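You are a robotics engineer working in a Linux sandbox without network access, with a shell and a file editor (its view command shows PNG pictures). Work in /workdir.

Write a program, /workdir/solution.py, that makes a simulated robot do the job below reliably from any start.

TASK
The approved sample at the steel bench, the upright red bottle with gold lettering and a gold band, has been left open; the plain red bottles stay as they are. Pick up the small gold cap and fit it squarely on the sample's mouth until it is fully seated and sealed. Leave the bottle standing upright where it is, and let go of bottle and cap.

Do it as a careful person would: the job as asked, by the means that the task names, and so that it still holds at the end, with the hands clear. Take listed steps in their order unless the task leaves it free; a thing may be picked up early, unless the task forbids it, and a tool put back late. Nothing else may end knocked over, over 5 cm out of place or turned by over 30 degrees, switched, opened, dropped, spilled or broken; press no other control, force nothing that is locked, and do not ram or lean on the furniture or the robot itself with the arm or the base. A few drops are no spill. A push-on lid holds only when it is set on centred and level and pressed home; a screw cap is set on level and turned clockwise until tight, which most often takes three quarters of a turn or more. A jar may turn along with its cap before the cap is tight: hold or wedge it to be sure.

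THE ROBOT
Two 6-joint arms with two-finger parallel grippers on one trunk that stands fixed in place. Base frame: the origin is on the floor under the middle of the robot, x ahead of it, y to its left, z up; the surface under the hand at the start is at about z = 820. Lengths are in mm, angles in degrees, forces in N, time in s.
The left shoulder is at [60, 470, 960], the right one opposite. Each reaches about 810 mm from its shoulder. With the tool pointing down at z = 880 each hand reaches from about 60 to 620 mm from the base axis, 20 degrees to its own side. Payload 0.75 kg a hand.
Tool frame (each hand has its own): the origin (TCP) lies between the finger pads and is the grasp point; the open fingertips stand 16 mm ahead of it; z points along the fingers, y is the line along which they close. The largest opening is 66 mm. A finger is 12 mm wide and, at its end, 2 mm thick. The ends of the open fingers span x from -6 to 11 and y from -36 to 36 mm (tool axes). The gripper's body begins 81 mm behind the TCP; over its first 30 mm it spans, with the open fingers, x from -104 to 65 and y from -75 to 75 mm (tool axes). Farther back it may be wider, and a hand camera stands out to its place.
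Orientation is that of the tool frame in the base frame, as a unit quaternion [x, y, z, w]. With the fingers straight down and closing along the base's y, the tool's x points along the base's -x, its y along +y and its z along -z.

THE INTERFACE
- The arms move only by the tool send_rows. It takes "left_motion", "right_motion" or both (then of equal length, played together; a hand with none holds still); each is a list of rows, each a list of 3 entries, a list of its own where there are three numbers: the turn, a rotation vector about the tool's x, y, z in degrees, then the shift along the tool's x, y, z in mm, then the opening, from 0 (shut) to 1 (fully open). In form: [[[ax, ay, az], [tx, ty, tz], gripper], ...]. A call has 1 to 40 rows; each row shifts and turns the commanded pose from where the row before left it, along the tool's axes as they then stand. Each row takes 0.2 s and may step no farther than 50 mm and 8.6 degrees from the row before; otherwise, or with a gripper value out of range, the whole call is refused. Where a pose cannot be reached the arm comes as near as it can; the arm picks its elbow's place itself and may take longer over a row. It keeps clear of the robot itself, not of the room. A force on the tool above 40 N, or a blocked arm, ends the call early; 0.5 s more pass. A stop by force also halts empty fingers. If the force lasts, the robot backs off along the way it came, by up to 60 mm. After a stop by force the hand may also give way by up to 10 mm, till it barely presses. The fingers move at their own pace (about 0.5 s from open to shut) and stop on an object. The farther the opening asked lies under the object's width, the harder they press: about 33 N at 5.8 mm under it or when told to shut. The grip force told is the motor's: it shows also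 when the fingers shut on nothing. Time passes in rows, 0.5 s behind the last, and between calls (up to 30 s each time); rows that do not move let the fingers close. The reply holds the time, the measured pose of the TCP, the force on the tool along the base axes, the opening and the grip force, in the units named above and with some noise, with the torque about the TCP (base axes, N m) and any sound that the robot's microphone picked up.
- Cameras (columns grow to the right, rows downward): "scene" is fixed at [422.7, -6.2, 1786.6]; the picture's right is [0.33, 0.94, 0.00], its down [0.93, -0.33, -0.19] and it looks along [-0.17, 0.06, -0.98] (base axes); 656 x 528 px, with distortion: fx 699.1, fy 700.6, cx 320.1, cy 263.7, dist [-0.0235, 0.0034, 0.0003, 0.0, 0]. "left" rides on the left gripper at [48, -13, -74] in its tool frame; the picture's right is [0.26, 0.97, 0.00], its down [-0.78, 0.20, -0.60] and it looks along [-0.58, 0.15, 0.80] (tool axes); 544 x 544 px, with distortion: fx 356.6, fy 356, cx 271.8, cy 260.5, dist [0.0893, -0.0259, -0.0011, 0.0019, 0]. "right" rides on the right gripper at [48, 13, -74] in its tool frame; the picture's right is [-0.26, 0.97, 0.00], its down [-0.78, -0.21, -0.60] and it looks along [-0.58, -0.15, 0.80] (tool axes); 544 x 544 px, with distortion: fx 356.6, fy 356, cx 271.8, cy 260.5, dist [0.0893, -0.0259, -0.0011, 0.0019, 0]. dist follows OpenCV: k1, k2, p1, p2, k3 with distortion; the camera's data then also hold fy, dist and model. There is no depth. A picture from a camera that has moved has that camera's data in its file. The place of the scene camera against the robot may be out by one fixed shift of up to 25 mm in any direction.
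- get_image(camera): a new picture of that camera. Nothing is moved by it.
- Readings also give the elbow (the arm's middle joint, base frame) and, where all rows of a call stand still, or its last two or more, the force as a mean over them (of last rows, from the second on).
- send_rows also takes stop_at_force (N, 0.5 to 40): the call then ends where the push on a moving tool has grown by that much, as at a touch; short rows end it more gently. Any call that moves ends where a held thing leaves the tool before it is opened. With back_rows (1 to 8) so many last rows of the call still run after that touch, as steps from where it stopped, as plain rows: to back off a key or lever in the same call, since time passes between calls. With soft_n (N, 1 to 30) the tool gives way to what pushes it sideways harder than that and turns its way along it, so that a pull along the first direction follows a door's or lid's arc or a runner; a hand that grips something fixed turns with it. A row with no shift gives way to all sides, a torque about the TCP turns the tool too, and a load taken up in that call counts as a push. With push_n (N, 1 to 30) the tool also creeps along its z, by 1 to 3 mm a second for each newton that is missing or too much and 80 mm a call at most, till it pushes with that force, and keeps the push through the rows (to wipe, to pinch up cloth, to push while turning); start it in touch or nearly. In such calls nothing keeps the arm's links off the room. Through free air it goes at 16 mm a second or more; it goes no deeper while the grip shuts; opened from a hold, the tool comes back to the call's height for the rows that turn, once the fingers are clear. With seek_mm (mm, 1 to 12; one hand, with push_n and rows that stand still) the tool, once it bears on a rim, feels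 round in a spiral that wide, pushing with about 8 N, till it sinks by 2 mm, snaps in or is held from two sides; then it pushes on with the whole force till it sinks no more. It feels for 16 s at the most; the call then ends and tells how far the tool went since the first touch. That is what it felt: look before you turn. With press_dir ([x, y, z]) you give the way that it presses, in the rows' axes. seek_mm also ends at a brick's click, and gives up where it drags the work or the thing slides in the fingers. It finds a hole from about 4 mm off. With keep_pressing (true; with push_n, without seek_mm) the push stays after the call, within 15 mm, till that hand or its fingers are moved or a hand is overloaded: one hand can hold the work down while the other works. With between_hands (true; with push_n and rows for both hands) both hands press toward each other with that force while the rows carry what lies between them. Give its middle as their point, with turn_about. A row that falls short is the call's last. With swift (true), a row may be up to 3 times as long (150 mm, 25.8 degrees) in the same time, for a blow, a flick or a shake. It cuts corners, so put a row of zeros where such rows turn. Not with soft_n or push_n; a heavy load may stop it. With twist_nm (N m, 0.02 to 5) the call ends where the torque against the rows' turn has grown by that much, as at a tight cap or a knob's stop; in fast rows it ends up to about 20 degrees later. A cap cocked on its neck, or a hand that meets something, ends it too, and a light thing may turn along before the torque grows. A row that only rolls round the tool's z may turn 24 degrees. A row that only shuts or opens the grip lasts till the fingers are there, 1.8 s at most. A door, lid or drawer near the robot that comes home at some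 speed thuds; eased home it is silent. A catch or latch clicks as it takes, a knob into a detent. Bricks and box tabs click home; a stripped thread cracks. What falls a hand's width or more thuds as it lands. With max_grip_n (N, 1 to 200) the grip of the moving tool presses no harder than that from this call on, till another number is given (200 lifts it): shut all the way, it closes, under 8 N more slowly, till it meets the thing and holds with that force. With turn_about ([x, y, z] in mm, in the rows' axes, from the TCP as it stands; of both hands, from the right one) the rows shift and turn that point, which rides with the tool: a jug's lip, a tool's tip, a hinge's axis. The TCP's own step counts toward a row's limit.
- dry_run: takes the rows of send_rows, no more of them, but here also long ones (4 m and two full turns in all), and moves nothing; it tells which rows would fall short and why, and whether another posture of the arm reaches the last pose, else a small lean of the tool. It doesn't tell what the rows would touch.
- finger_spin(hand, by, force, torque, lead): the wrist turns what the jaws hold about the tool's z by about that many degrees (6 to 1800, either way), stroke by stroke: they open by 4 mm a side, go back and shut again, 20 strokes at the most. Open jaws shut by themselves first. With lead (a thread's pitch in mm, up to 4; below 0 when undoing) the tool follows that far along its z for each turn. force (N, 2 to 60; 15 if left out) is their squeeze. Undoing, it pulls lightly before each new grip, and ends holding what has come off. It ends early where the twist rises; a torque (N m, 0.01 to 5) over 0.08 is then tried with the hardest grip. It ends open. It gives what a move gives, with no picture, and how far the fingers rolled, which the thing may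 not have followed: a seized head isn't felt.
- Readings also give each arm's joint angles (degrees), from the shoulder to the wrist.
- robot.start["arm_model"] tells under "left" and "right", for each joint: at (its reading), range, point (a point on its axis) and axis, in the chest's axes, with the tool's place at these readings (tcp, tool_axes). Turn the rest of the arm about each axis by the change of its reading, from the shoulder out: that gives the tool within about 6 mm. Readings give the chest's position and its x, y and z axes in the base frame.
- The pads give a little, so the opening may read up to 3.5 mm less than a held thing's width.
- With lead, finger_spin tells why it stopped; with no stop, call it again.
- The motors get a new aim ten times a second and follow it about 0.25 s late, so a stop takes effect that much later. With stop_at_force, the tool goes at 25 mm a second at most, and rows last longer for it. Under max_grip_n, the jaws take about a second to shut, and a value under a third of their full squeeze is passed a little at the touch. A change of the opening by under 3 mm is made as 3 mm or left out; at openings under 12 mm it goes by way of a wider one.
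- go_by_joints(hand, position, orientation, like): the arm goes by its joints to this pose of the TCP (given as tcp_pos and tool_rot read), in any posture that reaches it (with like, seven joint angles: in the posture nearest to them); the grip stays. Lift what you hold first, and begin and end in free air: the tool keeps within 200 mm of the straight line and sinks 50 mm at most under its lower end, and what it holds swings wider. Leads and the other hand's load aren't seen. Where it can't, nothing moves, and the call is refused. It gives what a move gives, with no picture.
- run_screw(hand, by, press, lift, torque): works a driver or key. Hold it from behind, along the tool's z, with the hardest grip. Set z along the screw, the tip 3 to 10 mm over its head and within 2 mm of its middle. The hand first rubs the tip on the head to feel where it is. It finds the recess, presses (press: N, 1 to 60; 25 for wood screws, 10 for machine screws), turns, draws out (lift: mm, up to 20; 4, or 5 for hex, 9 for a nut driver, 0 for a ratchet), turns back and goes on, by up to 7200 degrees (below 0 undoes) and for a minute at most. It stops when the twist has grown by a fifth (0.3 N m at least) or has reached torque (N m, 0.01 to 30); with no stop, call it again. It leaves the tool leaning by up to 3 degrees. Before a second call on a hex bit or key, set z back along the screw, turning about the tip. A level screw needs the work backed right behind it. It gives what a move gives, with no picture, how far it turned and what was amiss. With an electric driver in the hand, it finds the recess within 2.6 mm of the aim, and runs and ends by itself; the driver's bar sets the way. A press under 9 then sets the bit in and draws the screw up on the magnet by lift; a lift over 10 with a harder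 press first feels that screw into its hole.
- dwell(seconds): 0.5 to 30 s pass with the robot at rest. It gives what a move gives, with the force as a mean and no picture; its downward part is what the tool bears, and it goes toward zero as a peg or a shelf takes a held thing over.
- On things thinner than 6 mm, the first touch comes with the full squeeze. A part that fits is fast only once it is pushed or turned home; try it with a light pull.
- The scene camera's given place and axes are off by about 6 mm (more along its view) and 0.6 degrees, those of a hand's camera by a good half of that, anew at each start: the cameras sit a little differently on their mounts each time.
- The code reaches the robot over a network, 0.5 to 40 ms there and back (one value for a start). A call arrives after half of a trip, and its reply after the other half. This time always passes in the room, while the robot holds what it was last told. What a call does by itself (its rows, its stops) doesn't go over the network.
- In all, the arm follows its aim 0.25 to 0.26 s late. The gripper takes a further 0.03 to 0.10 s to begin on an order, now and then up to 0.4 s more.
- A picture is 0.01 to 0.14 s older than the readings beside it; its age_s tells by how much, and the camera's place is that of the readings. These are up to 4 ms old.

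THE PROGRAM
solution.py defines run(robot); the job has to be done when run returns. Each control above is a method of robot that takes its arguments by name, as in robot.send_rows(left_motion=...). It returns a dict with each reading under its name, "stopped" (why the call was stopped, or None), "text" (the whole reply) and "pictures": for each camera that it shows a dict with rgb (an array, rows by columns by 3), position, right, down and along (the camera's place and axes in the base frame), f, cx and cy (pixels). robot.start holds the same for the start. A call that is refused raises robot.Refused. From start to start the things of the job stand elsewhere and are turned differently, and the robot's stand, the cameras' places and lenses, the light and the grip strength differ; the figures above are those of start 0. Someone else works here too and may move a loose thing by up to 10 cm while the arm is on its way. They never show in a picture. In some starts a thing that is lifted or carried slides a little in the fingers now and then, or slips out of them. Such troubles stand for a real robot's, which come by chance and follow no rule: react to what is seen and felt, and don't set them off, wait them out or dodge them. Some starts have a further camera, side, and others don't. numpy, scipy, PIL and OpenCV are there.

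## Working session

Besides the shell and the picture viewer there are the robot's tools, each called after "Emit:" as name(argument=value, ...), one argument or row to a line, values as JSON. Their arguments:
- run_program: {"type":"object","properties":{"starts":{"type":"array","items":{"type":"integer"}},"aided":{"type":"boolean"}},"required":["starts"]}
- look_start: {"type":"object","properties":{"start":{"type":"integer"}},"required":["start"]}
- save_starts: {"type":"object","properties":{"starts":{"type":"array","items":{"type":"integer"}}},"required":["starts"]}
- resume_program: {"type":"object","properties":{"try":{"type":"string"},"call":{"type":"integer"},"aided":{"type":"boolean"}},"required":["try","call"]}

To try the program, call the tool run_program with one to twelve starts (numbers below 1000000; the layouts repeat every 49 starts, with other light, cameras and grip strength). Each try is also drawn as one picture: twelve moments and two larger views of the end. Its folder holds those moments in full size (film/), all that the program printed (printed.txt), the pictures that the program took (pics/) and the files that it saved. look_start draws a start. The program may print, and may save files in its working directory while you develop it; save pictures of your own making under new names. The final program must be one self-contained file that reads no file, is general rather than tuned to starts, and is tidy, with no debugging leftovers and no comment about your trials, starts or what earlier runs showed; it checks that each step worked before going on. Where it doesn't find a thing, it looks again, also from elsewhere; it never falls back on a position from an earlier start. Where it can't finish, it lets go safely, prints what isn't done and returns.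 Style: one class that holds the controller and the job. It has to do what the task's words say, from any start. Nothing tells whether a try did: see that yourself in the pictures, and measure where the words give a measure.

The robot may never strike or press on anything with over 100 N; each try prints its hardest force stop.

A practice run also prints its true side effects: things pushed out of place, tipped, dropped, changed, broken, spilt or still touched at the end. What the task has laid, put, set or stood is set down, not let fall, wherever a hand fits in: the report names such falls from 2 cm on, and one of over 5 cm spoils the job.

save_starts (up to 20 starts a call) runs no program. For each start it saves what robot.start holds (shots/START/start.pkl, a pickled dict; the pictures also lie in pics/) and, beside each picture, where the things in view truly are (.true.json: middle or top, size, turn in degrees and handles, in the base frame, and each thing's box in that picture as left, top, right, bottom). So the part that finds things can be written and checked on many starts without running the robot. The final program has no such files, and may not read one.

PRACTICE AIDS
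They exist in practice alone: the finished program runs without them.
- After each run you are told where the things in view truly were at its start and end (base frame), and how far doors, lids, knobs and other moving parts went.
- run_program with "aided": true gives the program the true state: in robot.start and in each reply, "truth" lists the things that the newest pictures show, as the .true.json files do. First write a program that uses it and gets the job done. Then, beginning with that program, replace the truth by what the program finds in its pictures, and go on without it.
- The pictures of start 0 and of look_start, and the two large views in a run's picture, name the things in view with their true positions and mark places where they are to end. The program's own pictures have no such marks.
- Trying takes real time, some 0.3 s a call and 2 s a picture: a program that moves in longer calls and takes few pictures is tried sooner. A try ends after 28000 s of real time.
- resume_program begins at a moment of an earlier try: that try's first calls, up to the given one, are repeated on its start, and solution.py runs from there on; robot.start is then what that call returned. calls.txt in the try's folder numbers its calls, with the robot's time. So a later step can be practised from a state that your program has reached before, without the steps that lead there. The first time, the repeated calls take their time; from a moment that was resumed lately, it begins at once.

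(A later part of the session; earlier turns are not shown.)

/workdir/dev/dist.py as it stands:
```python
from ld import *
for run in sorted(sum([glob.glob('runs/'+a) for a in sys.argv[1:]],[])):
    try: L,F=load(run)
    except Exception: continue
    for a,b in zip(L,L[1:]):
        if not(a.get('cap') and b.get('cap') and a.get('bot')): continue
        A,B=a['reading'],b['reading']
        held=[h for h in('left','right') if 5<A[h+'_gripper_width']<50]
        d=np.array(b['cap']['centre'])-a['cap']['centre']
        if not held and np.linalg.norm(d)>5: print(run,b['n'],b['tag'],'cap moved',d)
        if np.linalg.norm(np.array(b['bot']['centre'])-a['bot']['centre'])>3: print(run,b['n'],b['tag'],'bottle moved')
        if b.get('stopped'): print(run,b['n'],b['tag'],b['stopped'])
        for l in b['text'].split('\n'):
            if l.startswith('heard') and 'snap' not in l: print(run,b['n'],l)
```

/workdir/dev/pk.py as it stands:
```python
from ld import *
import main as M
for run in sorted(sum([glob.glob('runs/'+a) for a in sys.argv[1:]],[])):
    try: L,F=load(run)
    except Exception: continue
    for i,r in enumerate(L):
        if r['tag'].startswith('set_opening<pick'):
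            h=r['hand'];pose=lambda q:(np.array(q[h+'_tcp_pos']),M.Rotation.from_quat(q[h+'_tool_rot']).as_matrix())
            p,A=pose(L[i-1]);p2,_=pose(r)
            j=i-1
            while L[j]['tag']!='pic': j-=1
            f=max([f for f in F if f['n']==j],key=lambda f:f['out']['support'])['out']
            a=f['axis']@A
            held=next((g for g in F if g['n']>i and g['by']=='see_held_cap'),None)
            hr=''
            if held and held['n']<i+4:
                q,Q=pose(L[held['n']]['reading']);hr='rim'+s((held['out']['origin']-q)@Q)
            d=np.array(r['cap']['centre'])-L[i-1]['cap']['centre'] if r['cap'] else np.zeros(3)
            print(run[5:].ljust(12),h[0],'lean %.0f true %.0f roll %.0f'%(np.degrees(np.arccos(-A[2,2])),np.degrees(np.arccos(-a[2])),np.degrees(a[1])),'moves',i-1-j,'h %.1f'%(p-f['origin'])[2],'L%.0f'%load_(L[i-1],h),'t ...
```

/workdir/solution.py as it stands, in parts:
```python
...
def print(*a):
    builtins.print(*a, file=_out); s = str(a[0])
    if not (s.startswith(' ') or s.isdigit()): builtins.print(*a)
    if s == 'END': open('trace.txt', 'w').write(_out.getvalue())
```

```bash
cd /workdir && sed -n 760,1100p dev/main.py; cat dev/wrap.py
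```

```text
            cap = max((fit(view, CAP, grip - GRIP_HEIGHT * axis, axis, radius, 6) for axis in trials),
                      key=lambda found: found.support * found.evidence)
        if cap.support < 0.35:
            raise RuntimeError("the cap is not seen in the fingers")
        self.held = SimpleNamespace(rim=(cap.origin - position) @ axes, axis=cap.axis @ axes)
        return cap

    # ------------------------------------------------------------------- job

    def find_sample(self):
        """Tell the sample from the plain bottles by its gold marks."""
        for places in self.sightings(BOTTLE):
            for place in sorted(places, key=lambda place: length(flat(place))):
                for hand in reversed(HANDS):
                    if self.stretch(hand, place, 55) > FULL_REACH + 90:
                        continue
                    self.watch(hand, place)
                    view = self.look(hand)
                    bottle = locate(view, BOTTLE, place, 40)
                    if bottle and lettering(view, bottle) > 0.02:
                        self.plain_bottles = [spot for spot in places if spot is not place]
                        self.inspect(view, bottle)
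                        return
                    self.rest(hand)
        raise RuntimeError("the sample bottle is not found")

    def inspect(self, view, bottle):
        """Note where the sample stands, and whether and how it wears the cap."""
        seat = bottle.origin - SEAT_DEPTH * bottle.axis
        cap = max((fit(view, CAP, seat, bottle.axis, radius, 6) for radius in (4, 15)),
                  key=lambda found: found.support)
        askew = np.degrees(length(cap.axis - bottle.axis))
        aside = length(np.cross(cap.origin - seat, unit(seat - view.origin)))
        self.mouth = bottle.origin
        self.capped = cap.support > 0.45 and length(cap.origin - seat) < 25
        self.square = self.capped and aside < 7 and askew < 8

    def clearance(self, hand, position, axes):
        """Room between the bottles and the hand and forearm, on the way in to a pose."""
        back = np.cross(UP, axes[:, 1])
        wrist = self.to_wrist(hand, position, axes)
        forearm = self.arms[hand].shoulder + wrist - np.outer((0, 60, 120), unit(wrist))
        parts = np.vstack([position + HAND_CORNERS @ axes.T, forearm])
        girths = np.r_[np.zeros(len(HAND_CORNERS)), [40] * 3]
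        parts = parts + np.outer(range(0, 130, 30), back)[:, None]
        return min((np.linalg.norm(flat(parts - bottle), axis=2) - girths).min()
                   for bottle in [self.mouth, *self.plain_bottles]) - BOTTLE_RADIUS

    def way_in(self, hand, place):
        """Lean and skew with which a hand best takes the cap at a place, and how awkwardly."""
        grip, ways = place + GRIP_HEIGHT * UP, []
        least = self.easy_lean(hand, self.mouth + GRIP_HEIGHT * UP) if self.serves(hand) else LEANS[0]
        for skew in sorted(range(-50, 51, 10), key=abs):
            lean = self.easy_lean(hand, grip, least, skew)
            room = min(self.clearance(hand, grip, self.outward(hand, grip, lean, skew)),
                       AMPLE_ROOM + EASY_REACH - self.stretch(hand, grip, lean, skew))
            cost = 4 * max(AMPLE_ROOM - room, 0) + 2 * (lean - LEANS[0]) + abs(skew)
            ways.append(SimpleNamespace(lean=lean, skew=skew, room=room, cost=cost))
            if room >= AMPLE_ROOM:
                break
        return min(ways, key=lambda way: way.cost)

    def serves(self, hand):
        return self.stretch(hand, self.mouth + GRIP_HEIGHT * UP, 55) < FULL_REACH

    def approach(self, hand, cap, axes, heights):
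        """Come up to the standing cap by two stages, looking at each; give it as last seen."""
        back = np.cross(UP, axes[:, 1])
        for distance, height in zip((55, 18), heights):
            self.move(hand, cap.origin + distance * back + (GRIP_HEIGHT + height) * UP, axes,
                      tolerance=6, pace=15)
            before, cap = cap, locate(self.look(hand), CAP, cap.origin, distance / 3)
            if cap is None or length(cap.origin - before.origin) > 35:
                raise RuntimeError("the cap is not where it was")
        return cap

    def spot_cap(self, hand, place):
        """Look closely for the cap near a place on the bench."""
        self.rest(OTHER[hand])
        self.travel(hand, *self.vantage(hand, place, 250, 22, self.way_in(hand, place).skew))
        return locate(self.look(hand), CAP, place, 40)

    def pick(self, hand, cap):
        way = self.way_in(hand, cap.origin)
        axes = self.outward(hand, cap.origin, way.lean, way.skew)
        cap = self.approach(hand, cap, axes, (35, 12))
        self.move(hand, cap.origin + GRIP_HEIGHT * UP, axes, tolerance=2.5, pace=5)
        self.set_opening(hand, 0.0)
        if not -8 < self.reading[hand + "_gripper_width"] - 2 * CAP_RADIUS < 2.5:
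            raise RuntimeError("the fingers missed the cap")
        position, axes = self.pose(hand)
        self.carrier, self.taken_from, self.snapped = hand, (cap.origin, axes), False
        self.held = SimpleNamespace(rim=(cap.origin - position) @ axes * (1, 0, 1), axis=UP @ axes)

    def fetch_cap(self):
        """Find the cap and get it into a hand that reaches the sample's mouth."""
        for places in self.sightings(CAP):
            for place in sorted(places, key=lambda place: length(flat(place - self.mouth))):
                hand = min(HANDS, key=lambda hand: self.way_in(hand, place).cost
                           + (0 if self.serves(hand) else 45))
                if self.way_in(hand, place).room < 0:
                    continue
                cap = self.spot_cap(hand, place)
                if cap and not self.serves(hand):
                    hand, cap = OTHER[hand], self.hand_over(hand, cap.origin)
                if cap:
                    self.pick(hand, cap)
                    return
                self.rest(hand)
        raise RuntimeError("the gold cap is not found")

    def hand_over(self, giver, place):
        """Shift the cap to bare bench that suits the other hand; give it as that hand sees it."""
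        taker = OTHER[giver]

        def cost(spot):
            return self.way_in(taker, spot).cost + 0.6 * length(spot - place)

        wish = min(place + lathe([(0, 50), (0, 90), (0, 130)])[::6], key=cost)
        self.travel(giver, *self.vantage(giver, wish, 380, 5))
        view = self.look(giver)
        cap = locate(view, CAP, place, 30)
        steps = bare_steps(view, cap) if cap else []
        if not len(steps):
            raise RuntimeError("no bare bench is seen beside the cap")
        step = min(steps, key=lambda step: cost(place + step))
        cap = self.spot_cap(giver, place)
        if cap is None or length(cap.origin - place) > 15:
            raise RuntimeError("the cap is not where it was")
        self.pick(giver, cap)
        place, axes = self.taken_from
        shoulder = self.arms[giver].shoulder
        self.move(giver, place + 35 * UP, axes, self.held.rim)
        axes = turn(UP * (bearing(place + step - shoulder) - bearing(place - shoulder))) @ axes
        self.set_down(place + step, axes)
        return self.spot_cap(taker, place + step)

    def set_down(self, spot, axes):
        hand = self.carrier
        self.move(hand, spot + 20 * UP, axes, self.held.rim, tolerance=5, pace=15)
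        if not self.lower(hand, self.held.rim, spot - 30 * UP):
            raise RuntimeError("the bench is not felt under the cap")
        self.let_go(hand)

    def let_go(self, hand):
        """Take the load off the arm, open the fingers and lift them off."""
        self.drive(hand, np.zeros(6), pace=10, free=False)
        self.carrier = None
        self.set_opening(hand, 1.0)
        position, axes = self.pose(hand)
        self.move(hand, position + 35 * UP, axes, pace=8)

    def stand_clear(self):
        """Put a cap that is still carried back where it stood, and park both hands open."""
        if self.carrier and not self.capped:
            place, axes = self.taken_from
            self.rest(OTHER[self.carrier])
            self.travel(self.carrier, place + 80 * UP, axes)
            self.set_down(place, axes)
        for hand in HANDS:
            if self.arms[hand].opening < 1:
                self.let_go(hand)
        for hand in HANDS:
            self.rest(hand)

    def levelled(self, up):
        """Axes of the carrying hand that bring the cap's axis into a direction."""
        axes = self.pose(self.carrier)[1]
        if not LEANS[0] - 12 < np.degrees(np.arccos(-self.held.axis[2])) < LEANS[1] + 8:
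            raise RuntimeError("the cap has tipped in the fingers")
        return swing(axes @ self.held.axis, up) @ axes

    def centre(self, hand):
        """Bring the cap level and a finger's width over the mouth; give the mouth."""
        mouth = None
        for allowed_tilt in np.radians(np.linspace(1.2, 4, 8)):
            mouth = self.sight_mouth(mouth)
            place = mouth.origin + HOVER * mouth.axis
            tilt = length(self.pose(hand)[1] @ self.held.axis - mouth.axis)
            off = length(self.where(hand, self.held.rim) - place)
            if mouth.looks and tilt < allowed_tilt and off < 5:
                return mouth
            self.move(hand, place, self.levelled(mouth.axis), self.held.rim, tolerance=3, pace=8)
        raise RuntimeError("the cap is not seen at rest over the mouth")

    def plumbed(self, mouth):
        """Where the rim has to go to meet a mouth that the tilted camera shows leaning."""
        rim = self.where(self.carrier, self.held.rim)
        return rim + swing(mouth.axis, UP) @ (mouth.origin - rim)

    def dip(self, hand, bias):
        """Lower the cap onto the mouth, and lift it again unless it goes over the neck."""
        mouth = self.centre(hand)
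        self.lower(hand, self.held.rim, self.plumbed(mouth) + bias + 9 * UP, tolerance=1.5)
        place = self.plumbed(self.sight_mouth(mouth)) + bias
        self.lower(hand, self.held.rim, place + 3 * UP, tolerance=0.6)
        self.lower(hand, self.held.rim, place - (SEAT_DEPTH + 8) * UP)
        cap = self.see_held_cap(self.look(hand))
        depth = (place - cap.origin)[2]
        cocked = CAP_RADIUS * length(cap.axis - mouth.axis)
        self.capped = self.snapped or cocked + 3.5 < depth < SEAT_DEPTH + 5
        if not self.capped:
            self.move(hand, place + HOVER * UP, self.pose(hand)[1], self.held.rim, 4, pace=4)

    def set_on(self):
        """Carry the cap to the sample and push it down the neck as far as the grip can."""
        hand = self.carrier
        self.rise(hand)
        self.see_held_cap(self.look(hand))
        axes = self.levelled(UP)
        back = unit(flat(self.arms[hand].shoulder - self.mouth))
        axes = turn(UP * (bearing(back) - bearing(np.cross(UP, axes[:, 1])))) @ axes
        self.move(hand, self.mouth + 30 * UP + 65 * back, axes, self.held.rim, tolerance=8)
        self.watch(OTHER[hand], self.mouth)
        for bias in (0, 0, 1, -1, 0, 0):
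            self.dip(hand, bias * back)
            if self.capped:
                self.bear_down(hand, self.held.rim, 12)
                self.let_go(hand)
                return
        raise RuntimeError("the cap does not go over the neck")

    def bear_down(self, hand, point, most):
        """Press straight down with growing force till the cap snaps home."""
        arm = self.arms[hand]
        posture = self.posture(hand)
        give = np.degrees(np.degrees(-self.levers(hand, point)[2]) / STIFFNESS)
        aim = posture + arm.sag + np.eye(6)[1] * arm.play
        for force in np.arange(3, most + 1, 3):
            if self.snapped or self.load(hand) > 36:
                break
            aim += 0.7 * (posture - self.posture(hand)) * (1, 0, 1, 1, 1, 1)
            self.send(hand, aim + force * give, pace=4)
            if self.reading["stopped"]:
                break

    def press_on_top(self):
        """Press the cap that sits on the neck home with the shut fingertips."""
        hand = self.nearest_hand(self.mouth)
        self.rest(OTHER[hand])
        self.watch(hand, self.mouth)
        cap = locate(self.look(hand), CAP, self.mouth - SEAT_DEPTH * UP, 35)
        if cap is None:
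            raise RuntimeError("the cap is not seen on the neck")
        axes = self.outward(hand, cap.origin, self.easy_lean(hand, self.mouth + GRIP_HEIGHT * UP))
        cap = self.approach(hand, cap, axes, (40, 35))
        top = cap.origin + CAP_HEIGHT * cap.axis
        self.set_opening(hand, 0.0)
        self.move(hand, top + 10 * UP, axes, FINGERTIP, tolerance=4, pace=5)
        self.lower(hand, FINGERTIP, top - SEAT_DEPTH * UP)
        self.presses += 1
        self.bear_down(hand, FINGERTIP, 36)
        self.drive(hand, np.zeros(6), pace=10, free=False)
        self.move(hand, top + 20 * UP, axes, FINGERTIP, tolerance=6, pace=8)
        self.set_opening(hand, 1.0)

    def advance(self):
        """See how things stand and do the next step; tell whether none is left."""
        self.stand_clear()
        self.find_sample()
        if not self.capped:
            self.fetch_cap()
            self.set_on()
        elif self.snapped or self.presses == MOST_PRESSES:
            return True
        else:
            self.press_on_top()
        return False

    def attempt(self, step):
        try:
            return step()
        except (RuntimeError, self.robot.Refused) as trouble:
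            print("Setback:", trouble)
            return False

    def do_job(self):
        for _ in range(MOST_STEPS):
            if self.attempt(self.advance):
                break
        self.attempt(self.stand_clear)
        if not self.capped:
            print("Not done: the cap is not on the sample.")
        elif not self.square:
            print("Not done: the cap is on the sample, but not seen to sit squarely.")
        elif not self.snapped:
            print("Not done: the cap is on the sample, but was not heard to snap home.")
        else:
            print("Done: the cap is seated on the sample.")


def run(robot):
    CapFitter(robot).do_job()


# ---- development wrapper: logs estimates beside the truth ----
import pickle, traceback, inspect
np.set_printoptions(precision=2, suppress=True, linewidth=220)
_fit = fit
FITS = []
def fit(view, solid, guess, upright, radius, *a, **k):
    f = _fit(view, solid, guess, upright, radius, *a, **k)
    FITS.append(dict(n=view.n, cam=view.cam, solid=solid.colour, guess=np.array(guess), up=np.array(upright), radius=radius, args=a, out=dict(vars(f)), by=inspect.stack()[1].function))
    print('    fit', view.n, view.cam, solid.colour, f.origin, 'ax', np.degrees(f.axis), 'sup %.2f' % f.support)
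    return f
_fit_neck = fit_neck
def fit_neck(view, mouth, axis, cap):
    f = _fit_neck(view, mouth, axis, cap)
    FITS.append(dict(n=view.n, cam=view.cam, solid='neck', guess=np.array(mouth), up=np.array(axis), cap=dict(vars(cap)), out=dict(vars(f), support=f.lead), by='neck'))
    return f
_lettering = lettering
def lettering(v, b):
    s = _lettering(v, b); print('    lettering %.3f' % s); return s
class Spy:
    def __init__(s, robot):
        s.r = robot; s.start = robot.start; s.Refused = robot.Refused; s.n = 0; s.truth = {}; s.log = []; s.last = robot.start; s.maxtilt = 0; s.note(robot.start, 'start')
    def note(s, rep, tag):
        t = rep.get('truth') or []
        for o in (t.get('things', t) if isinstance(t, dict) else t): s.truth[o['name']] = o
        s.cap = s.truth.get('gold bottle cap'); s.bot = s.truth.get('approved sample bottle')
        if s.bot: s.maxtilt = max(s.maxtilt, s.bot['tilt'])
        r = {k: v for k, v in rep.items() if k not in ('pictures', 'truth')}
        r['pics'] = {c: {k: v for k, v in p.items() if k != 'rgb'} for c, p in (rep.get('pictures') or {}).items()}
        r.update(n=s.n, tag=tag, cap=s.cap, bot=s.bot); s.log.append(r); s.n += 1
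        return rep
    def rel(s):
        if not (s.cap and s.bot): return ''
        return 'TRUE rel %s tilt %s %s' % (np.array(s.cap['centre']) - s.bot['centre'] - [0, 0, 117.5], s.cap['tilt'], s.bot['tilt'])
    def get_image(s, **k): return s.note(s.r.get_image(**k), 'pic')
    def go_by_joints(s, **k): return s.send_rows(**k)
    def send_rows(s, **k):
        st = [f.function for f in inspect.stack()[1:9]]
        tag = '<'.join([f for f in st if f not in ('play', 'send', 'shift', 'go_by_joints', 'drive', 'work', 'do_job', 'run', '<module>', 'main')][:3])
        h = k.get('hand') or [x for x in k if x.endswith('_motion')][0][:-7]
        r = s.note(s.r.go_by_joints(**k), 'J' + tag) if 'hand' in k else s.note(s.r.send_rows(**k), tag)
        aim = s.job.inverse(h, np.array(k['position']), Rotation.from_quat(k['orientation']).as_matrix()) if 'hand' in k else s.job.arms[h].aim
        if aim is None: aim = np.zeros(6)
        s.log[-1].update(hand=h, aim=aim.copy())
        ex = [l for l in r['text'].split('\n') if not l.startswith(('t:', 'left', 'right', 'chest'))]
        q = s.job.inverse(h, np.array(r[h + '_tcp_pos']), Rotation.from_quat(r[h + '_tool_rot']).as_matrix()); s.log[-1]['q'] = q
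        print(s.n - 1, h[0], tag, r[h + '_tcp_pos'], 'F', r[h + '_force'], 'w', r[h + '_gripper_width'], 'lag', (aim - q).round(1), s.rel(), *ex)
        return r
class Dev(CapFitter):
    def see_held_cap(s, v):
        k = len(FITS)
        try: c = super().see_held_cap(v); FITS[k]['out'] = dict(vars(c)); return c
        finally: FITS[k]['by'] = 'see_held_cap'; del FITS[k + 1:]
    def look(s, c):
        v = super().look(c); v.n = s.robot.n - 1; v.cam = c; return v
    def sight_mouth(s, known):
        m = super().sight_mouth(known); f = swing(m.axis, UP); g = f @ (s.where(s.carrier, s.held.rim) - m.origin); a = f @ s.pose(s.carrier)[1] @ s.held.axis
        s.robot.log[-1].update(gap=g, axis=a, looks=m.looks); return m
    def inspect(s, v, b):
        super().inspect(v, b); s.robot.log[-1].update(note='capped %s square %s lettering %.3f' % (s.capped, s.square, _lettering(v, b)))
    def dip(s, *a):
        super().dip(*a); s.dips = getattr(s, 'dips', '') + 'xO'[bool(s.capped)]
def run(robot):
    spy = Spy(robot)
    if not all(c in (robot.start.get('pictures') or {}) for c in HANDS):
        o = {h: float(robot.start[h + '_gripper_width'] > 60) for h in HANDS}
        spy.start = dict(robot.start, pictures={c: spy.get_image(camera=c)['pictures'][c] for c in ('scene',) + HANDS})
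        spy.start.setdefault('arm_model', {h: dict(point=np.array([[60.0, 470.0, -48.1], [60.0, 470.0, 0.0], [60.0, 470.0, 0.0], [132.1, 345.8, 270.0], [223.7, 188.0, 352.0], [269.5, 109.1, 392.9]]) * (1, g, 1), tcp=[268.2, g * 111.3, 193.2]) for h, g in zip(HANDS, (1, -1))})
    spy.job = job = Dev(spy)
    if spy.start is not robot.start:
        for h in HANDS: job.arms[h].opening = o[h]
    try: job.do_job()
    except Exception: print(traceback.format_exc())
    pickle.dump((spy.log, FITS), open('log.pkl', 'wb'))
    print('END t', job.reading['t'], 'calls', spy.n, 'snapped', job.snapped, 'dips', getattr(job, 'dips', []), 'presses', job.presses, spy.rel(), 'maxtilt', spy.maxtilt, 'stops', sum(bool(r['stopped']) for r in spy.log))
import builtins, io
_out = io.StringIO()
def print(*a):
    builtins.print(*a, file=_out); s = str(a[0])
    if not (s.startswith(' ') or s.isdigit()): builtins.print(*a)
    if s == 'END': open('trace.txt', 'w').write(_out.getvalue())
```

```bash
cd /workdir && python dev/pk.py '019*' | tail -20; python dev/st.py '019*' | tail -25; python dev/dist.py '019*' | tail -30; ls runs | tail -15
```

```text
019_start49  l lean 55 true 57 roll 3 moves 1 h 22.5 L2 tcp [-0.0 -0.4 0.1] cap [-0.9 1.4 -0.4] rim[18.2 -0.9 11.7]
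019_start50  l lean 55 true 55 roll 2 moves 1 h 21.6 L2 tcp [0.7 -0.5 0.3] cap [-0.8 -0.0 -0.6] rim[23.0 -0.2 18.3]
019_start51  l lean 55 true 53 roll -4 moves 1 h 22.3 L2 tcp [0.2 0.7 0.2] cap [-0.8 0.0 -0.6] rim[19.6 1.3 12.0]
019_start52  l lean 55 true 53 roll -1 moves 1 h 23.4 L3 tcp [0.4 0.3 -0.1] cap [-0.9 -1.4 -0.5] rim[20.2 -0.6 12.5]
019_start53  l lean 55 true 57 roll 0 moves 1 h 21.9 L3 tcp [-0.8 0.9 0.5] cap [-0.8 -0.0 -0.6] rim[17.4 -0.4 11.7]
019_start54  r lean 48 true 49 roll -3 moves 1 h 22.4 L1 tcp [-0.9 0.7 0.0] cap [0.5 0.5 -2.1] rim[19.6 -0.4 9.3]
019_start55  l lean 40 true 43 roll -0 moves 1 h 23.0 L2 tcp [-2.2 -1.5 0.9] cap [-1.4 -3.0 -0.1] rim[14.9 -2.2 14.9]
019_start56  l lean 40 true 40 roll -0 moves 1 h 22.3 L1 tcp [-1.3 0.9 0.4] cap [-1.0 1.3 -0.5] rim[15.4 0.6 16.3]
019_start57  l lean 52 true 52 roll 2 moves 1 h 22.7 L3 tcp [-0.7 -0.2 0.3] cap [-0.8 -0.0 -0.6] rim[18.5 -0.7 13.7]
019_start58  l lean 40 true 38 roll -4 moves 1 h 20.5 L0 tcp [-0.1 0.1 0.0] cap [-0.2 0.8 -1.2] 
019_start58  r lean 44 true 43 roll -3 moves 1 h 21.8 L1 tcp [-0.4 -1.0 0.4] cap [-0.6 -1.4 -0.8] rim[15.6 -0.3 15.4]
019_start59  l lean 48 true 48 roll -3 moves 1 h 22.6 L2 tcp [-0.8 -0.1 0.4] cap [-0.9 1.4 -0.6] rim[18.8 1.0 12.8]
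019_start60  l lean 40 true 39 roll -0 moves 1 h 23.4 L-1 tcp [-2.1 -0.1 0.2] cap [-2.4 -0.1 -0.6] 
019_start60  r lean 42 true 42 roll 4 moves 1 h 22.1 L-1 tcp [0.2 0.0 0.5] cap [-0.4 -3.1 -1.0] rim[15.1 -1.9 15.3]
019_start49   l look [3.3 -0.3 6.0] T [4.4 -0.5 6.5] entry [-0.5 0.3] T [1.4 0.3 -0.5] tilt 4 4 end [2.2 -0.3 -20.5] steps 4 13
019_start50   l look [0.6 0.5 8.0] T [0.0 0.0 8.5] entry [0.2 -1.2] T [-0.4 -2.2 1.5] tilt 2 2 end [0.0 0.0 -21.5] steps 4 16
019_start51   l look [0.1 -0.3 7.3] T [0.9 -0.5 7.5] entry [0.2 -0.5] T [1.4 0.4 -0.5] tilt 1 1 end [1.4 0.4 -21.5] steps 3 13
019_start52   l look [-0.3 -0.8 9.2] T [-0.4 -0.9 9.5] entry [-0.4 0.2] T [0.4 0.9 -2.5] tilt 0 1 end [1.3 0.5 -21.5] steps 5 15
019_start53   l look [2.5 0.4 7.0] T [0.5 0.9 7.5] entry [-0.3 -0.9] T [-2.7 -0.9 0.5] tilt 1 8 end [-1.3 -0.4 -22.5] steps 5 17
019_start54   r look [-0.4 -0.2 8.8] T [-0.7 0.7 8.5] entry [-0.5 -0.1] T [-0.7 0.7 -0.5] tilt 2 2 end [0.7 0.7 -21.5] steps 4 14
019_start55   l look [0.3 0.1 6.7] T [0.0 0.0 6.5] entry [-1.0 0.3] T [-0.8 0.5 -1.5] tilt 1 1 end [1.4 0.3 -21.5] steps 2 13
019_start56   l look [-0.3 -0.2 8.3] T [-0.6 -0.8 8.5] entry [-0.0 0.0] T [0.0 0.0 -0.5] tilt 1 1 end [1.4 0.2 -21.5] steps 3 13
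019_start57   l look [0.1 0.3 8.3] T [0.9 -0.5 8.5] entry [-0.3 -0.1] T [-0.5 -0.9 0.5] tilt 2 2 end [0.4 -1.4 -21.5] steps 3 14
019_start58   r look [-0.3 0.0 7.6] T [0.0 0.0 7.5] entry [-0.5 -0.8] T [0.0 0.0 -1.5] tilt 1 1 end [0.7 0.7 -21.5] steps 8 18
019_start59   l look [-2.9 0.7 10.3] T [-2.2 0.3 9.5] entry [0.0 -2.2] T [0.6 -2.8 0.5] tilt 1 1 end [1.1 -1.9 -0.5] steps 8 11
019_start59   l look [-1.3 -1.4 5.9] T [0.3 -1.4 5.5] entry [-0.2 0.8] T [0.5 0.8 -4.5] tilt 1 1 end [1.4 0.3 -21.5] steps 5 14
019_start60   r look [-0.1 -1.3 8.7] T [0.1 -1.4 9.5] entry [0.5 0.2] T [0.0 0.0 -0.5] tilt 0 1 end [1.4 0.1 -21.5] steps 5 15
mean [-0.22 -0.30 -0.06 -0.24 -0.16 0.14 -0.10] rms [0.43 0.82 1.01 1.13 0.89 0.46 0.44]
017_start39
017_start81
018_start33
019_start49
019_start50
019_start51
019_start52
019_start53
019_start54
019_start55
019_start56
019_start57
019_start58
019_start59
019_start60
```

```bash
cd /workdir && python dev/ld.py runs/019_start59 | cut -c1-200 | tail -95
```

```text
37 l lower<dip [389.4 -35.8 1072.1] F[2 -4 7] L5 w35 lag[-0.1 -0.5 0.1 0.1 -0.4 0.2] T[-1.0 -1.0 2.5] 1 0
38 l lower<dip [389.9 -35.3 1071.4] F[1 -4 6] L5 w35 lag[-0.1 -0.5 -0.1 -0.0 -0.2 0.6] T[-1.0 -1.0 2.5] 1 0
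39 l lower<dip [392.2 -34.0 1071.5] F[2 -1 6] L5 w35 lag[-0.1 -0.5 0.1 -0.2 -0.4 -0.1] T[1.0 1.0 2.5] 1 0
40 l lower<dip [391.0 -34.9 1071.7] F[1 -1 6] L5 w35 lag[0.0 -0.5 0.1 -0.0 -0.4 -0.5] T[0.0 0.0 2.5] 1 0
41 l lower<dip [388.8 -36.4 1069.6] F[1 -2 6] L5 w35 lag[0.1 -0.6 0.3 -0.1 -0.7 -0.1] T[-2.0 -2.0 0.5] 1 0
42 l lower<dip [389.8 -37.8 1069.2] F[5 -12 12] L9 w35 lag[0.2 -0.5 0.1 -0.2 0.3 0.1] T[-1.0 -3.0 -0.5] 0 0
43 l lower<dip [390.0 -37.7 1069.2] F[3 -9 9] L8 w35 lag[0.4 -0.5 0.5 -0.3 0.6 -0.0] T[-1.0 -3.0 -0.5] 0 0
44 l lower<dip [390.0 -37.1 1069.3] F[2 -5 7] L7 w35 lag[0.5 -0.4 0.7 -0.3 0.6 -0.0] T[-1.0 -2.0 -0.5] 0 0
   45 l gold [389.8 -34.2 1046.7] ax[-2.3 -1.6] 0.81
46 l move<dip [391.3 -33.4 1084.3] F[1 -1 -8] L-8 w35 lag[-0.1 -2.2 -1.4 -0.0 0.2 -0.1] T[1.0 1.0 15.5] 2 0
   47 l gold [391.4 -31.4 1061.8] ax[-3.5 -0.1] 0.77
   47 l neck [391.2 -32.6 1046.3] ax[-3.5 -1.3] 1.82
   48 r red [394.5 -24.6 1050.6] ax[-2.4 -1.4] 0.75
   48 r red [394.3 -24.7 1050.7] ax[-2.5 -1.4] 0.75
   48 r red [394.1 -24.9 1050.8] ax[-2.5 -1.5] 0.75
   48 r red [394.3 -24.6 1050.6] ax[-2.5 -1.4] 0.75
   48 r gold [391.9 -25.5 1066.1] ax[-3.9 0.3] 0.67
  CMP [1.0 1.6 15.4] [-0.7 1.5] T[1.0 1.0 15.5] 2 0
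49 l move<centre [391.0 -35.2 1089.7] F[-11 19 -8] L-3 w35 lag[-0.2 -0.2 -1.2 -0.2 0.5 -0.1] T[0.0 -1.0 20.5] 1 0
50 l move<centre [389.9 -35.9 1086.2] F[3 -4 7] L5 w35 lag[-0.1 -0.3 -0.1 -0.3 0.0 -0.2] T[-1.0 -1.0 17.5] 1 0
   51 l gold [389.9 -32.9 1063.8] ax[-3.2 -1.6] 0.77
   51 l neck [390.7 -31.4 1047.0] ax[-2.9 -1.4] 2.35
  CMP [-0.1 -0.6 17.1] [-0.4 -0.0] T[-1.0 -1.0 17.5] 1 0
52 l lower<dip [390.0 -36.1 1084.2] F[-1 2 4] L4 w35 lag[-0.1 -0.4 0.0 -0.2 -0.4 -0.1] T[0.0 -1.0 15.5] 1 0
53 l lower<dip [390.2 -36.4 1082.1] F[3 -4 8] L7 w35 lag[-0.1 -0.5 0.1 -0.2 -0.2 -0.0] T[0.0 -2.0 13.5] 1 0
54 l lower<dip [389.9 -36.3 1079.2] F[2 -4 8] L6 w35 lag[-0.0 -0.4 -0.1 -0.1 0.2 -0.1] T[-1.0 -2.0 10.5] 1 0
55 l lower<dip [389.4 -35.6 1074.1] F[-4 6 0] L1 w35 lag[-0.0 -0.8 0.1 -0.1 -0.5 0.0] T[-1.0 -1.0 5.5] 1 0
   56 l gold [389.1 -32.6 1051.6] ax[-2.5 -2.4] 0.76
   56 l neck [391.6 -33.5 1045.1] ax[-3.6 1.5] 1.77
  CMP [-1.9 0.4 5.9] [0.5 -1.7] T[-1.0 -1.0 5.5] 1 0
57 l lower<dip [390.2 -37.1 1073.6] F[1 -2 6] L4 w35 lag[0.1 -0.8 0.4 -0.2 -0.5 0.0] T[0.0 -2.0 4.5] 1 0
58 l lower<dip [390.1 -36.8 1070.8] F[3 -7 8] L6 w35 lag[0.2 -0.7 0.2 -0.2 -0.2 0.1] T[-1.0 -2.0 1.5] 1 0
59 l lower<dip [391.0 -35.8 1070.8] F[0 -2 4] L4 w35 lag[0.2 -0.7 0.1 -0.1 -0.1 -0.1] T[0.0 -1.0 1.5] 1 0
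60 l lower<dip [390.9 -35.2 1069.2] F[3 -6 8] L6 w35 lag[0.2 -0.6 0.5 -0.0 -0.8 -0.0] T[0.0 -1.0 0.5] 1 0
61 l lower<dip [391.7 -35.1 1064.8] F[3 -7 7] L5 w35 lag[0.0 -0.6 0.0 -0.0 -0.2 0.2] T[1.0 0.0 -4.5] 1 0
62 l lower<dip [391.6 -35.2 1062.6] F[4 -5 8] L6 w35 lag[0.0 -0.6 0.2 -0.1 -0.5 0.1] T[1.0 0.0 -6.5] 1 0
63 l lower<dip [391.9 -35.2 1059.8] F[2 -1 6] L5 w35 lag[-0.1 -0.6 0.3 -0.2 -0.6 0.2] T[1.0 0.0 -9.5] 1 0
64 l lower<dip [391.8 -35.2 1056.9] F[4 -4 8] L7 w35 lag[-0.1 -0.5 0.2 -0.1 -0.4 0.2] T[1.0 0.0 -12.5] 1 0
65 l lower<dip [391.4 -34.5 1053.1] F[2 -2 7] L5 w35 lag[-0.1 -0.5 -0.0 -0.0 -0.5 0.0] T[1.0 0.0 -16.5] 1 0
66 l lower<dip [391.8 -35.1 1051.8] F[2 -4 8] L6 w35 lag[-0.2 -0.4 0.1 -0.0 -0.5 -0.1] T[1.0 0.0 -17.5] 1 0
67 l lower<dip [390.9 -35.3 1049.0] F[3 -3 7] L5 w35 lag[-0.1 -0.3 0.1 0.0 -0.5 -0.2] T[0.0 0.0 -20.5] 1 0
68 l lower<dip [391.2 -35.7 1047.9] F[3 -3 9] L7 w35 lag[-0.1 -0.3 0.3 0.1 -0.6 -0.3] T[1.0 -1.0 -21.5] 1 0
69 l lower<dip [391.8 -36.7 1047.7] F[7 -8 12] L9 w35 lag[-0.1 -0.2 0.5 0.0 -0.4 -0.1] T[1.0 -1.0 -21.5] 0 0
70 l lower<dip [391.8 -36.6 1047.3] F[9 -13 15] L12 w35 lag[-0.1 0.0 0.2 -0.1 0.6 -0.2] T[1.0 -1.0 -21.5] 1 0
   71 l gold [391.4 -34.0 1025.3] ax[-1.5 -1.8] 0.79
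72 l bear_down<set_on [391.8 -36.6 1047.3] F[5 -8 12] L10 w35 lag[-0.1 0.3 -0.1 -0.4 0.5 -0.2] T[1.0 -1.0 -21.5] 1 0
73 l bear_down<set_on [391.6 -36.4 1046.8] F[3 -5 14] L14 w35 lag[-0.2 0.8 0.3 -0.1 0.9 0.1] T[1.0 -1.0 -21.5] 1 0
74 l bear_down<set_on [391.2 -35.9 1039.1] F[2 -3 13] L14 w35 lag[-0.1 0.9 0.8 -0.4 0.8 -0.1] T[0.0 -1.0 -21.5] 1 0
75 l bear_down<set_on [391.1 -35.5 1037.2] F[9 -15 23] L20 w35 lag[-0.1 1.4 0.9 -0.9 1.1 -0.0] T[0.0 0.0 -21.5] 0 0
76 l let_go<set_on [390.8 -35.8 1037.7] F[-8 11 -6] L-4 w35 lag[-0.2 -1.2 -0.5 -0.1 -0.1 0.3] T[0.0 0.0 -21.5] 1 0
77 l set_opening<let_go [390.3 -35.9 1037.7] F[-6 9 -5] L-3 w66 lag[-0.1 -1.2 -0.6 0.1 -0.0 0.2] T[0.0 0.0 -21.5] 0 0
78 l move<let_go [390.0 -36.6 1070.9] F[-1 1 -9] L-9 w66 lag[-0.1 -2.5 -0.8 -0.3 -0.1 0.2] T[0.0 0.0 -21.5] 0 0
79 l move<rise [374.0 -11.6 1112.5] F[12 -17 6] L1 w66 lag[-0.2 -2.2 0.0 -0.2 0.2 -0.2] T[0.0 0.0 -21.5] 0 0
80 l move<travel [228.8 265.8 1145.4] F[5 -10 9] L3 w66 lag[0.2 -0.7 -0.4 -0.0 0.4 -0.5] T[0.0 0.0 -21.5] 0 0
81 r move<travel [230.2 -264.1 1140.5] F[5 9 4] L-1 w66 lag[-0.5 -1.3 0.1 -0.3 0.2 0.6] T[0.0 0.0 -21.5] 0 0
83 r move<travel [283.8 -114.3 1098.5] F[-6 -11 -7] L-3 w66 lag[0.2 -0.2 -0.2 -0.2 -0.9 0.1] T[0.0 0.0 -21.5] 0 0
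   84 r red [394.9 -23.9 1050.5] ax[-2.3 -1.0] 0.66
   84 r red [394.6 -24.1 1050.6] ax[-2.4 -1.1] 0.66
   84 r red [394.5 -24.2 1050.7] ax[-2.4 -1.1] 0.66
   84 r red [394.8 -24.0 1050.6] ax[-2.3 -1.1] 0.66
   84 r gold [392.5 -26.0 1029.2] ax[-2.9 -1.0] 0.91
   84 r gold [391.4 -27.0 1029.9] ax[-2.8 -1.0] 0.91
   capped True square True lettering 0.148
   85 r gold [391.3 -27.1 1029.9] ax[-2.8 -1.0] 0.91
   85 r gold [378.0 -38.3 1065.5] ax[-2.5 -0.7] 0.13
86 r move<approach [359.4 -71.9 1091.5] F[1 2 6] L5 w66 lag[-0.2 -0.2 0.2 -0.1 -0.6 0.2] T[0.0 0.0 -21.5] 0 0
   87 r gold [390.5 -26.9 1027.6] ax[-2.4 -0.8] 0.90
   87 r gold [388.8 -28.4 1055.3] ax[-2.5 -0.4] 0.12
88 r move<approach [380.4 -44.4 1081.1] F[-10 -14 -8] L-3 w66 lag[0.3 -0.1 -1.1 0.0 0.1 0.0] T[0.0 0.0 -21.5] 0 0
   89 r gold [389.2 -27.5 1027.3] ax[-2.4 -0.7] 0.90
   89 r gold [389.1 -26.3 1051.7] ax[2.2 0.4] 0.12
90 r set_opening<press_on_top [379.9 -44.0 1081.1] F[-7 -12 -6] L-2 w0 lag[0.4 -0.0 -1.2 0.1 0.2 -0.3] T[0.0 0.0 -21.5] 0 0
91 r move<press_on_top [384.2 -32.7 1079.1] F[-9 -13 -5] L-2 w0 lag[0.3 0.0 -1.3 0.3 0.1 -0.2] T[0.0 0.0 -21.5] 0 0
92 r lower<press_on_top [384.4 -32.2 1075.7] F[2 2 7] L6 w0 lag[0.1 -0.2 -0.2 0.1 -0.2 0.1] T[0.0 0.0 -21.5] 0 0
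93 r lower<press_on_top [385.1 -32.0 1073.6] F[2 1 7] L6 w0 lag[0.1 -0.3 0.2 0.1 -0.7 -0.0] T[0.0 0.0 -21.5] 0 0
94 r lower<press_on_top [385.4 -31.3 1071.7] F[2 2 8] L7 w0 lag[0.1 -0.3 0.3 0.1 -0.6 -0.0] T[0.0 0.0 -21.5] 0 0
95 r lower<press_on_top [386.8 -30.2 1071.5] F[7 8 14] L11 w0 lag[0.2 -0.2 0.4 0.1 0.1 -0.1] T[0.0 1.0 -21.5] 1 0
96 r lower<press_on_top [385.7 -30.6 1071.3] F[3 4 11] L10 w0 lag[0.1 -0.0 0.4 0.1 0.4 0.1] T[1.0 0.0 -21.5] 1 0
97 r lower<press_on_top [385.4 -31.0 1071.3] F[9 9 17] L13 w0 lag[0.0 0.2 0.5 0.1 0.6 0.2] T[0.0 0.0 -21.5] 0 0
98 r bear_down<press_on_top [385.4 -30.9 1071.5] F[-2 -5 8] L8 w0 lag[-0.0 0.5 -0.0 0.1 0.1 0.2] T[0.0 0.0 -21.5] 0 0
99 r bear_down<press_on_top [385.2 -30.9 1071.3] F[-0 1 12] L13 w0 lag[0.0 1.0 0.4 -0.1 0.6 0.2] T[0.0 0.0 -21.5] 0 0
100 r bear_down<press_on_top [385.6 -31.6 1070.2] F[4 5 21] L20 w0 lag[0.1 1.5 0.8 0.1 1.0 -0.0] T[0.0 0.0 -22.5] 0 0 heard: snap
101 r press_on_top<advance [385.3 -31.3 1070.7] F[-4 -8 -3] L-1 w0 lag[0.0 -0.8 -0.5 0.0 -0.4 0.1] T[0.0 0.0 -22.5] 0 0
102 r move<press_on_top [383.5 -29.5 1092.1] F[-11 -14 -8] L-3 w0 lag[0.0 -0.2 -0.7 0.1 -0.2 -0.2] T[0.0 0.0 -22.5] 0 0
103 r set_opening<press_on_top [383.8 -29.5 1092.5] F[-8 -12 -5] L-2 w66 lag[-0.0 -0.3 -0.6 -0.1 -0.3 0.2] T[0.0 0.0 -22.5] 0 0
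104 r move<travel [233.1 -262.3 1142.5] F[6 9 7] L1 w66 lag[-0.4 -1.5 0.5 -0.2 -0.1 0.3] T[0.0 0.0 -22.5] 0 0
106 r move<travel [285.6 -113.0 1099.5] F[-6 -12 -8] L-4 w66 lag[0.4 -0.3 -0.1 -0.2 -0.8 -0.1] T[0.0 0.0 -22.5] 0 0
   107 r red [395.4 -22.8 1049.2] ax[-2.4 -1.0] 0.67
   107 r red [395.1 -23.0 1049.3] ax[-2.5 -1.1] 0.66
   107 r red [395.0 -23.0 1049.3] ax[-2.5 -1.1] 0.66
   107 r red [395.2 -22.9 1049.2] ax[-2.5 -1.1] 0.67
   107 r gold [393.2 -24.6 1026.9] ax[-2.9 -0.9] 0.90
   107 r gold [392.1 -25.7 1027.7] ax[-2.8 -0.9] 0.91
   capped True square True lettering 0.150
108 r move<travel [234.1 -263.0 1137.2] F[7 11 7] L0 w66 lag[-0.1 -1.6 0.1 -0.0 0.3 0.1] T[0.0 0.0 -22.5] 0 0
```

```bash
cd /workdir && awk 'length > 100 {print FILENAME": "FNR": "length}' dev/main.py; python - <<'E'
import ast,re,collections
src=open('/workdir/dev/main.py').read()
t=ast.parse(src)
names=[n.name for n in ast.walk(t) if isinstance(n,ast.FunctionDef)]
for n in t.body:
    if isinstance(n,ast.Assign):
        for x in ast.walk(n.targets[0]):
            if isinstance(x,ast.Name): names.append(x.id)
for n in names:
    c=len(re.findall(r'\b'+n+r'\b',src))
    if c<2: print('unused',n)
for f in ast.walk(t):
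    if isinstance(f,ast.FunctionDef):
        st={x.id for x in ast.walk(f) if isinstance(x,ast.Name) and isinstance(x.ctx,ast.Store)}|{a.arg for a in f.args.args}
        ld={x.id for x in ast.walk(f) if isinstance(x,ast.Name) and isinstance(x.ctx,ast.Load)}
        if st-ld-{'_'}: print(f.name, st-ld)
E
cp dev/main.py solution.py
```

```text
dev/main.py: 94: 102
dev/main.py: 723: 102
dev/main.py: 760: 102
dev/main.py: 811: 102
unused run
unused __init__
```

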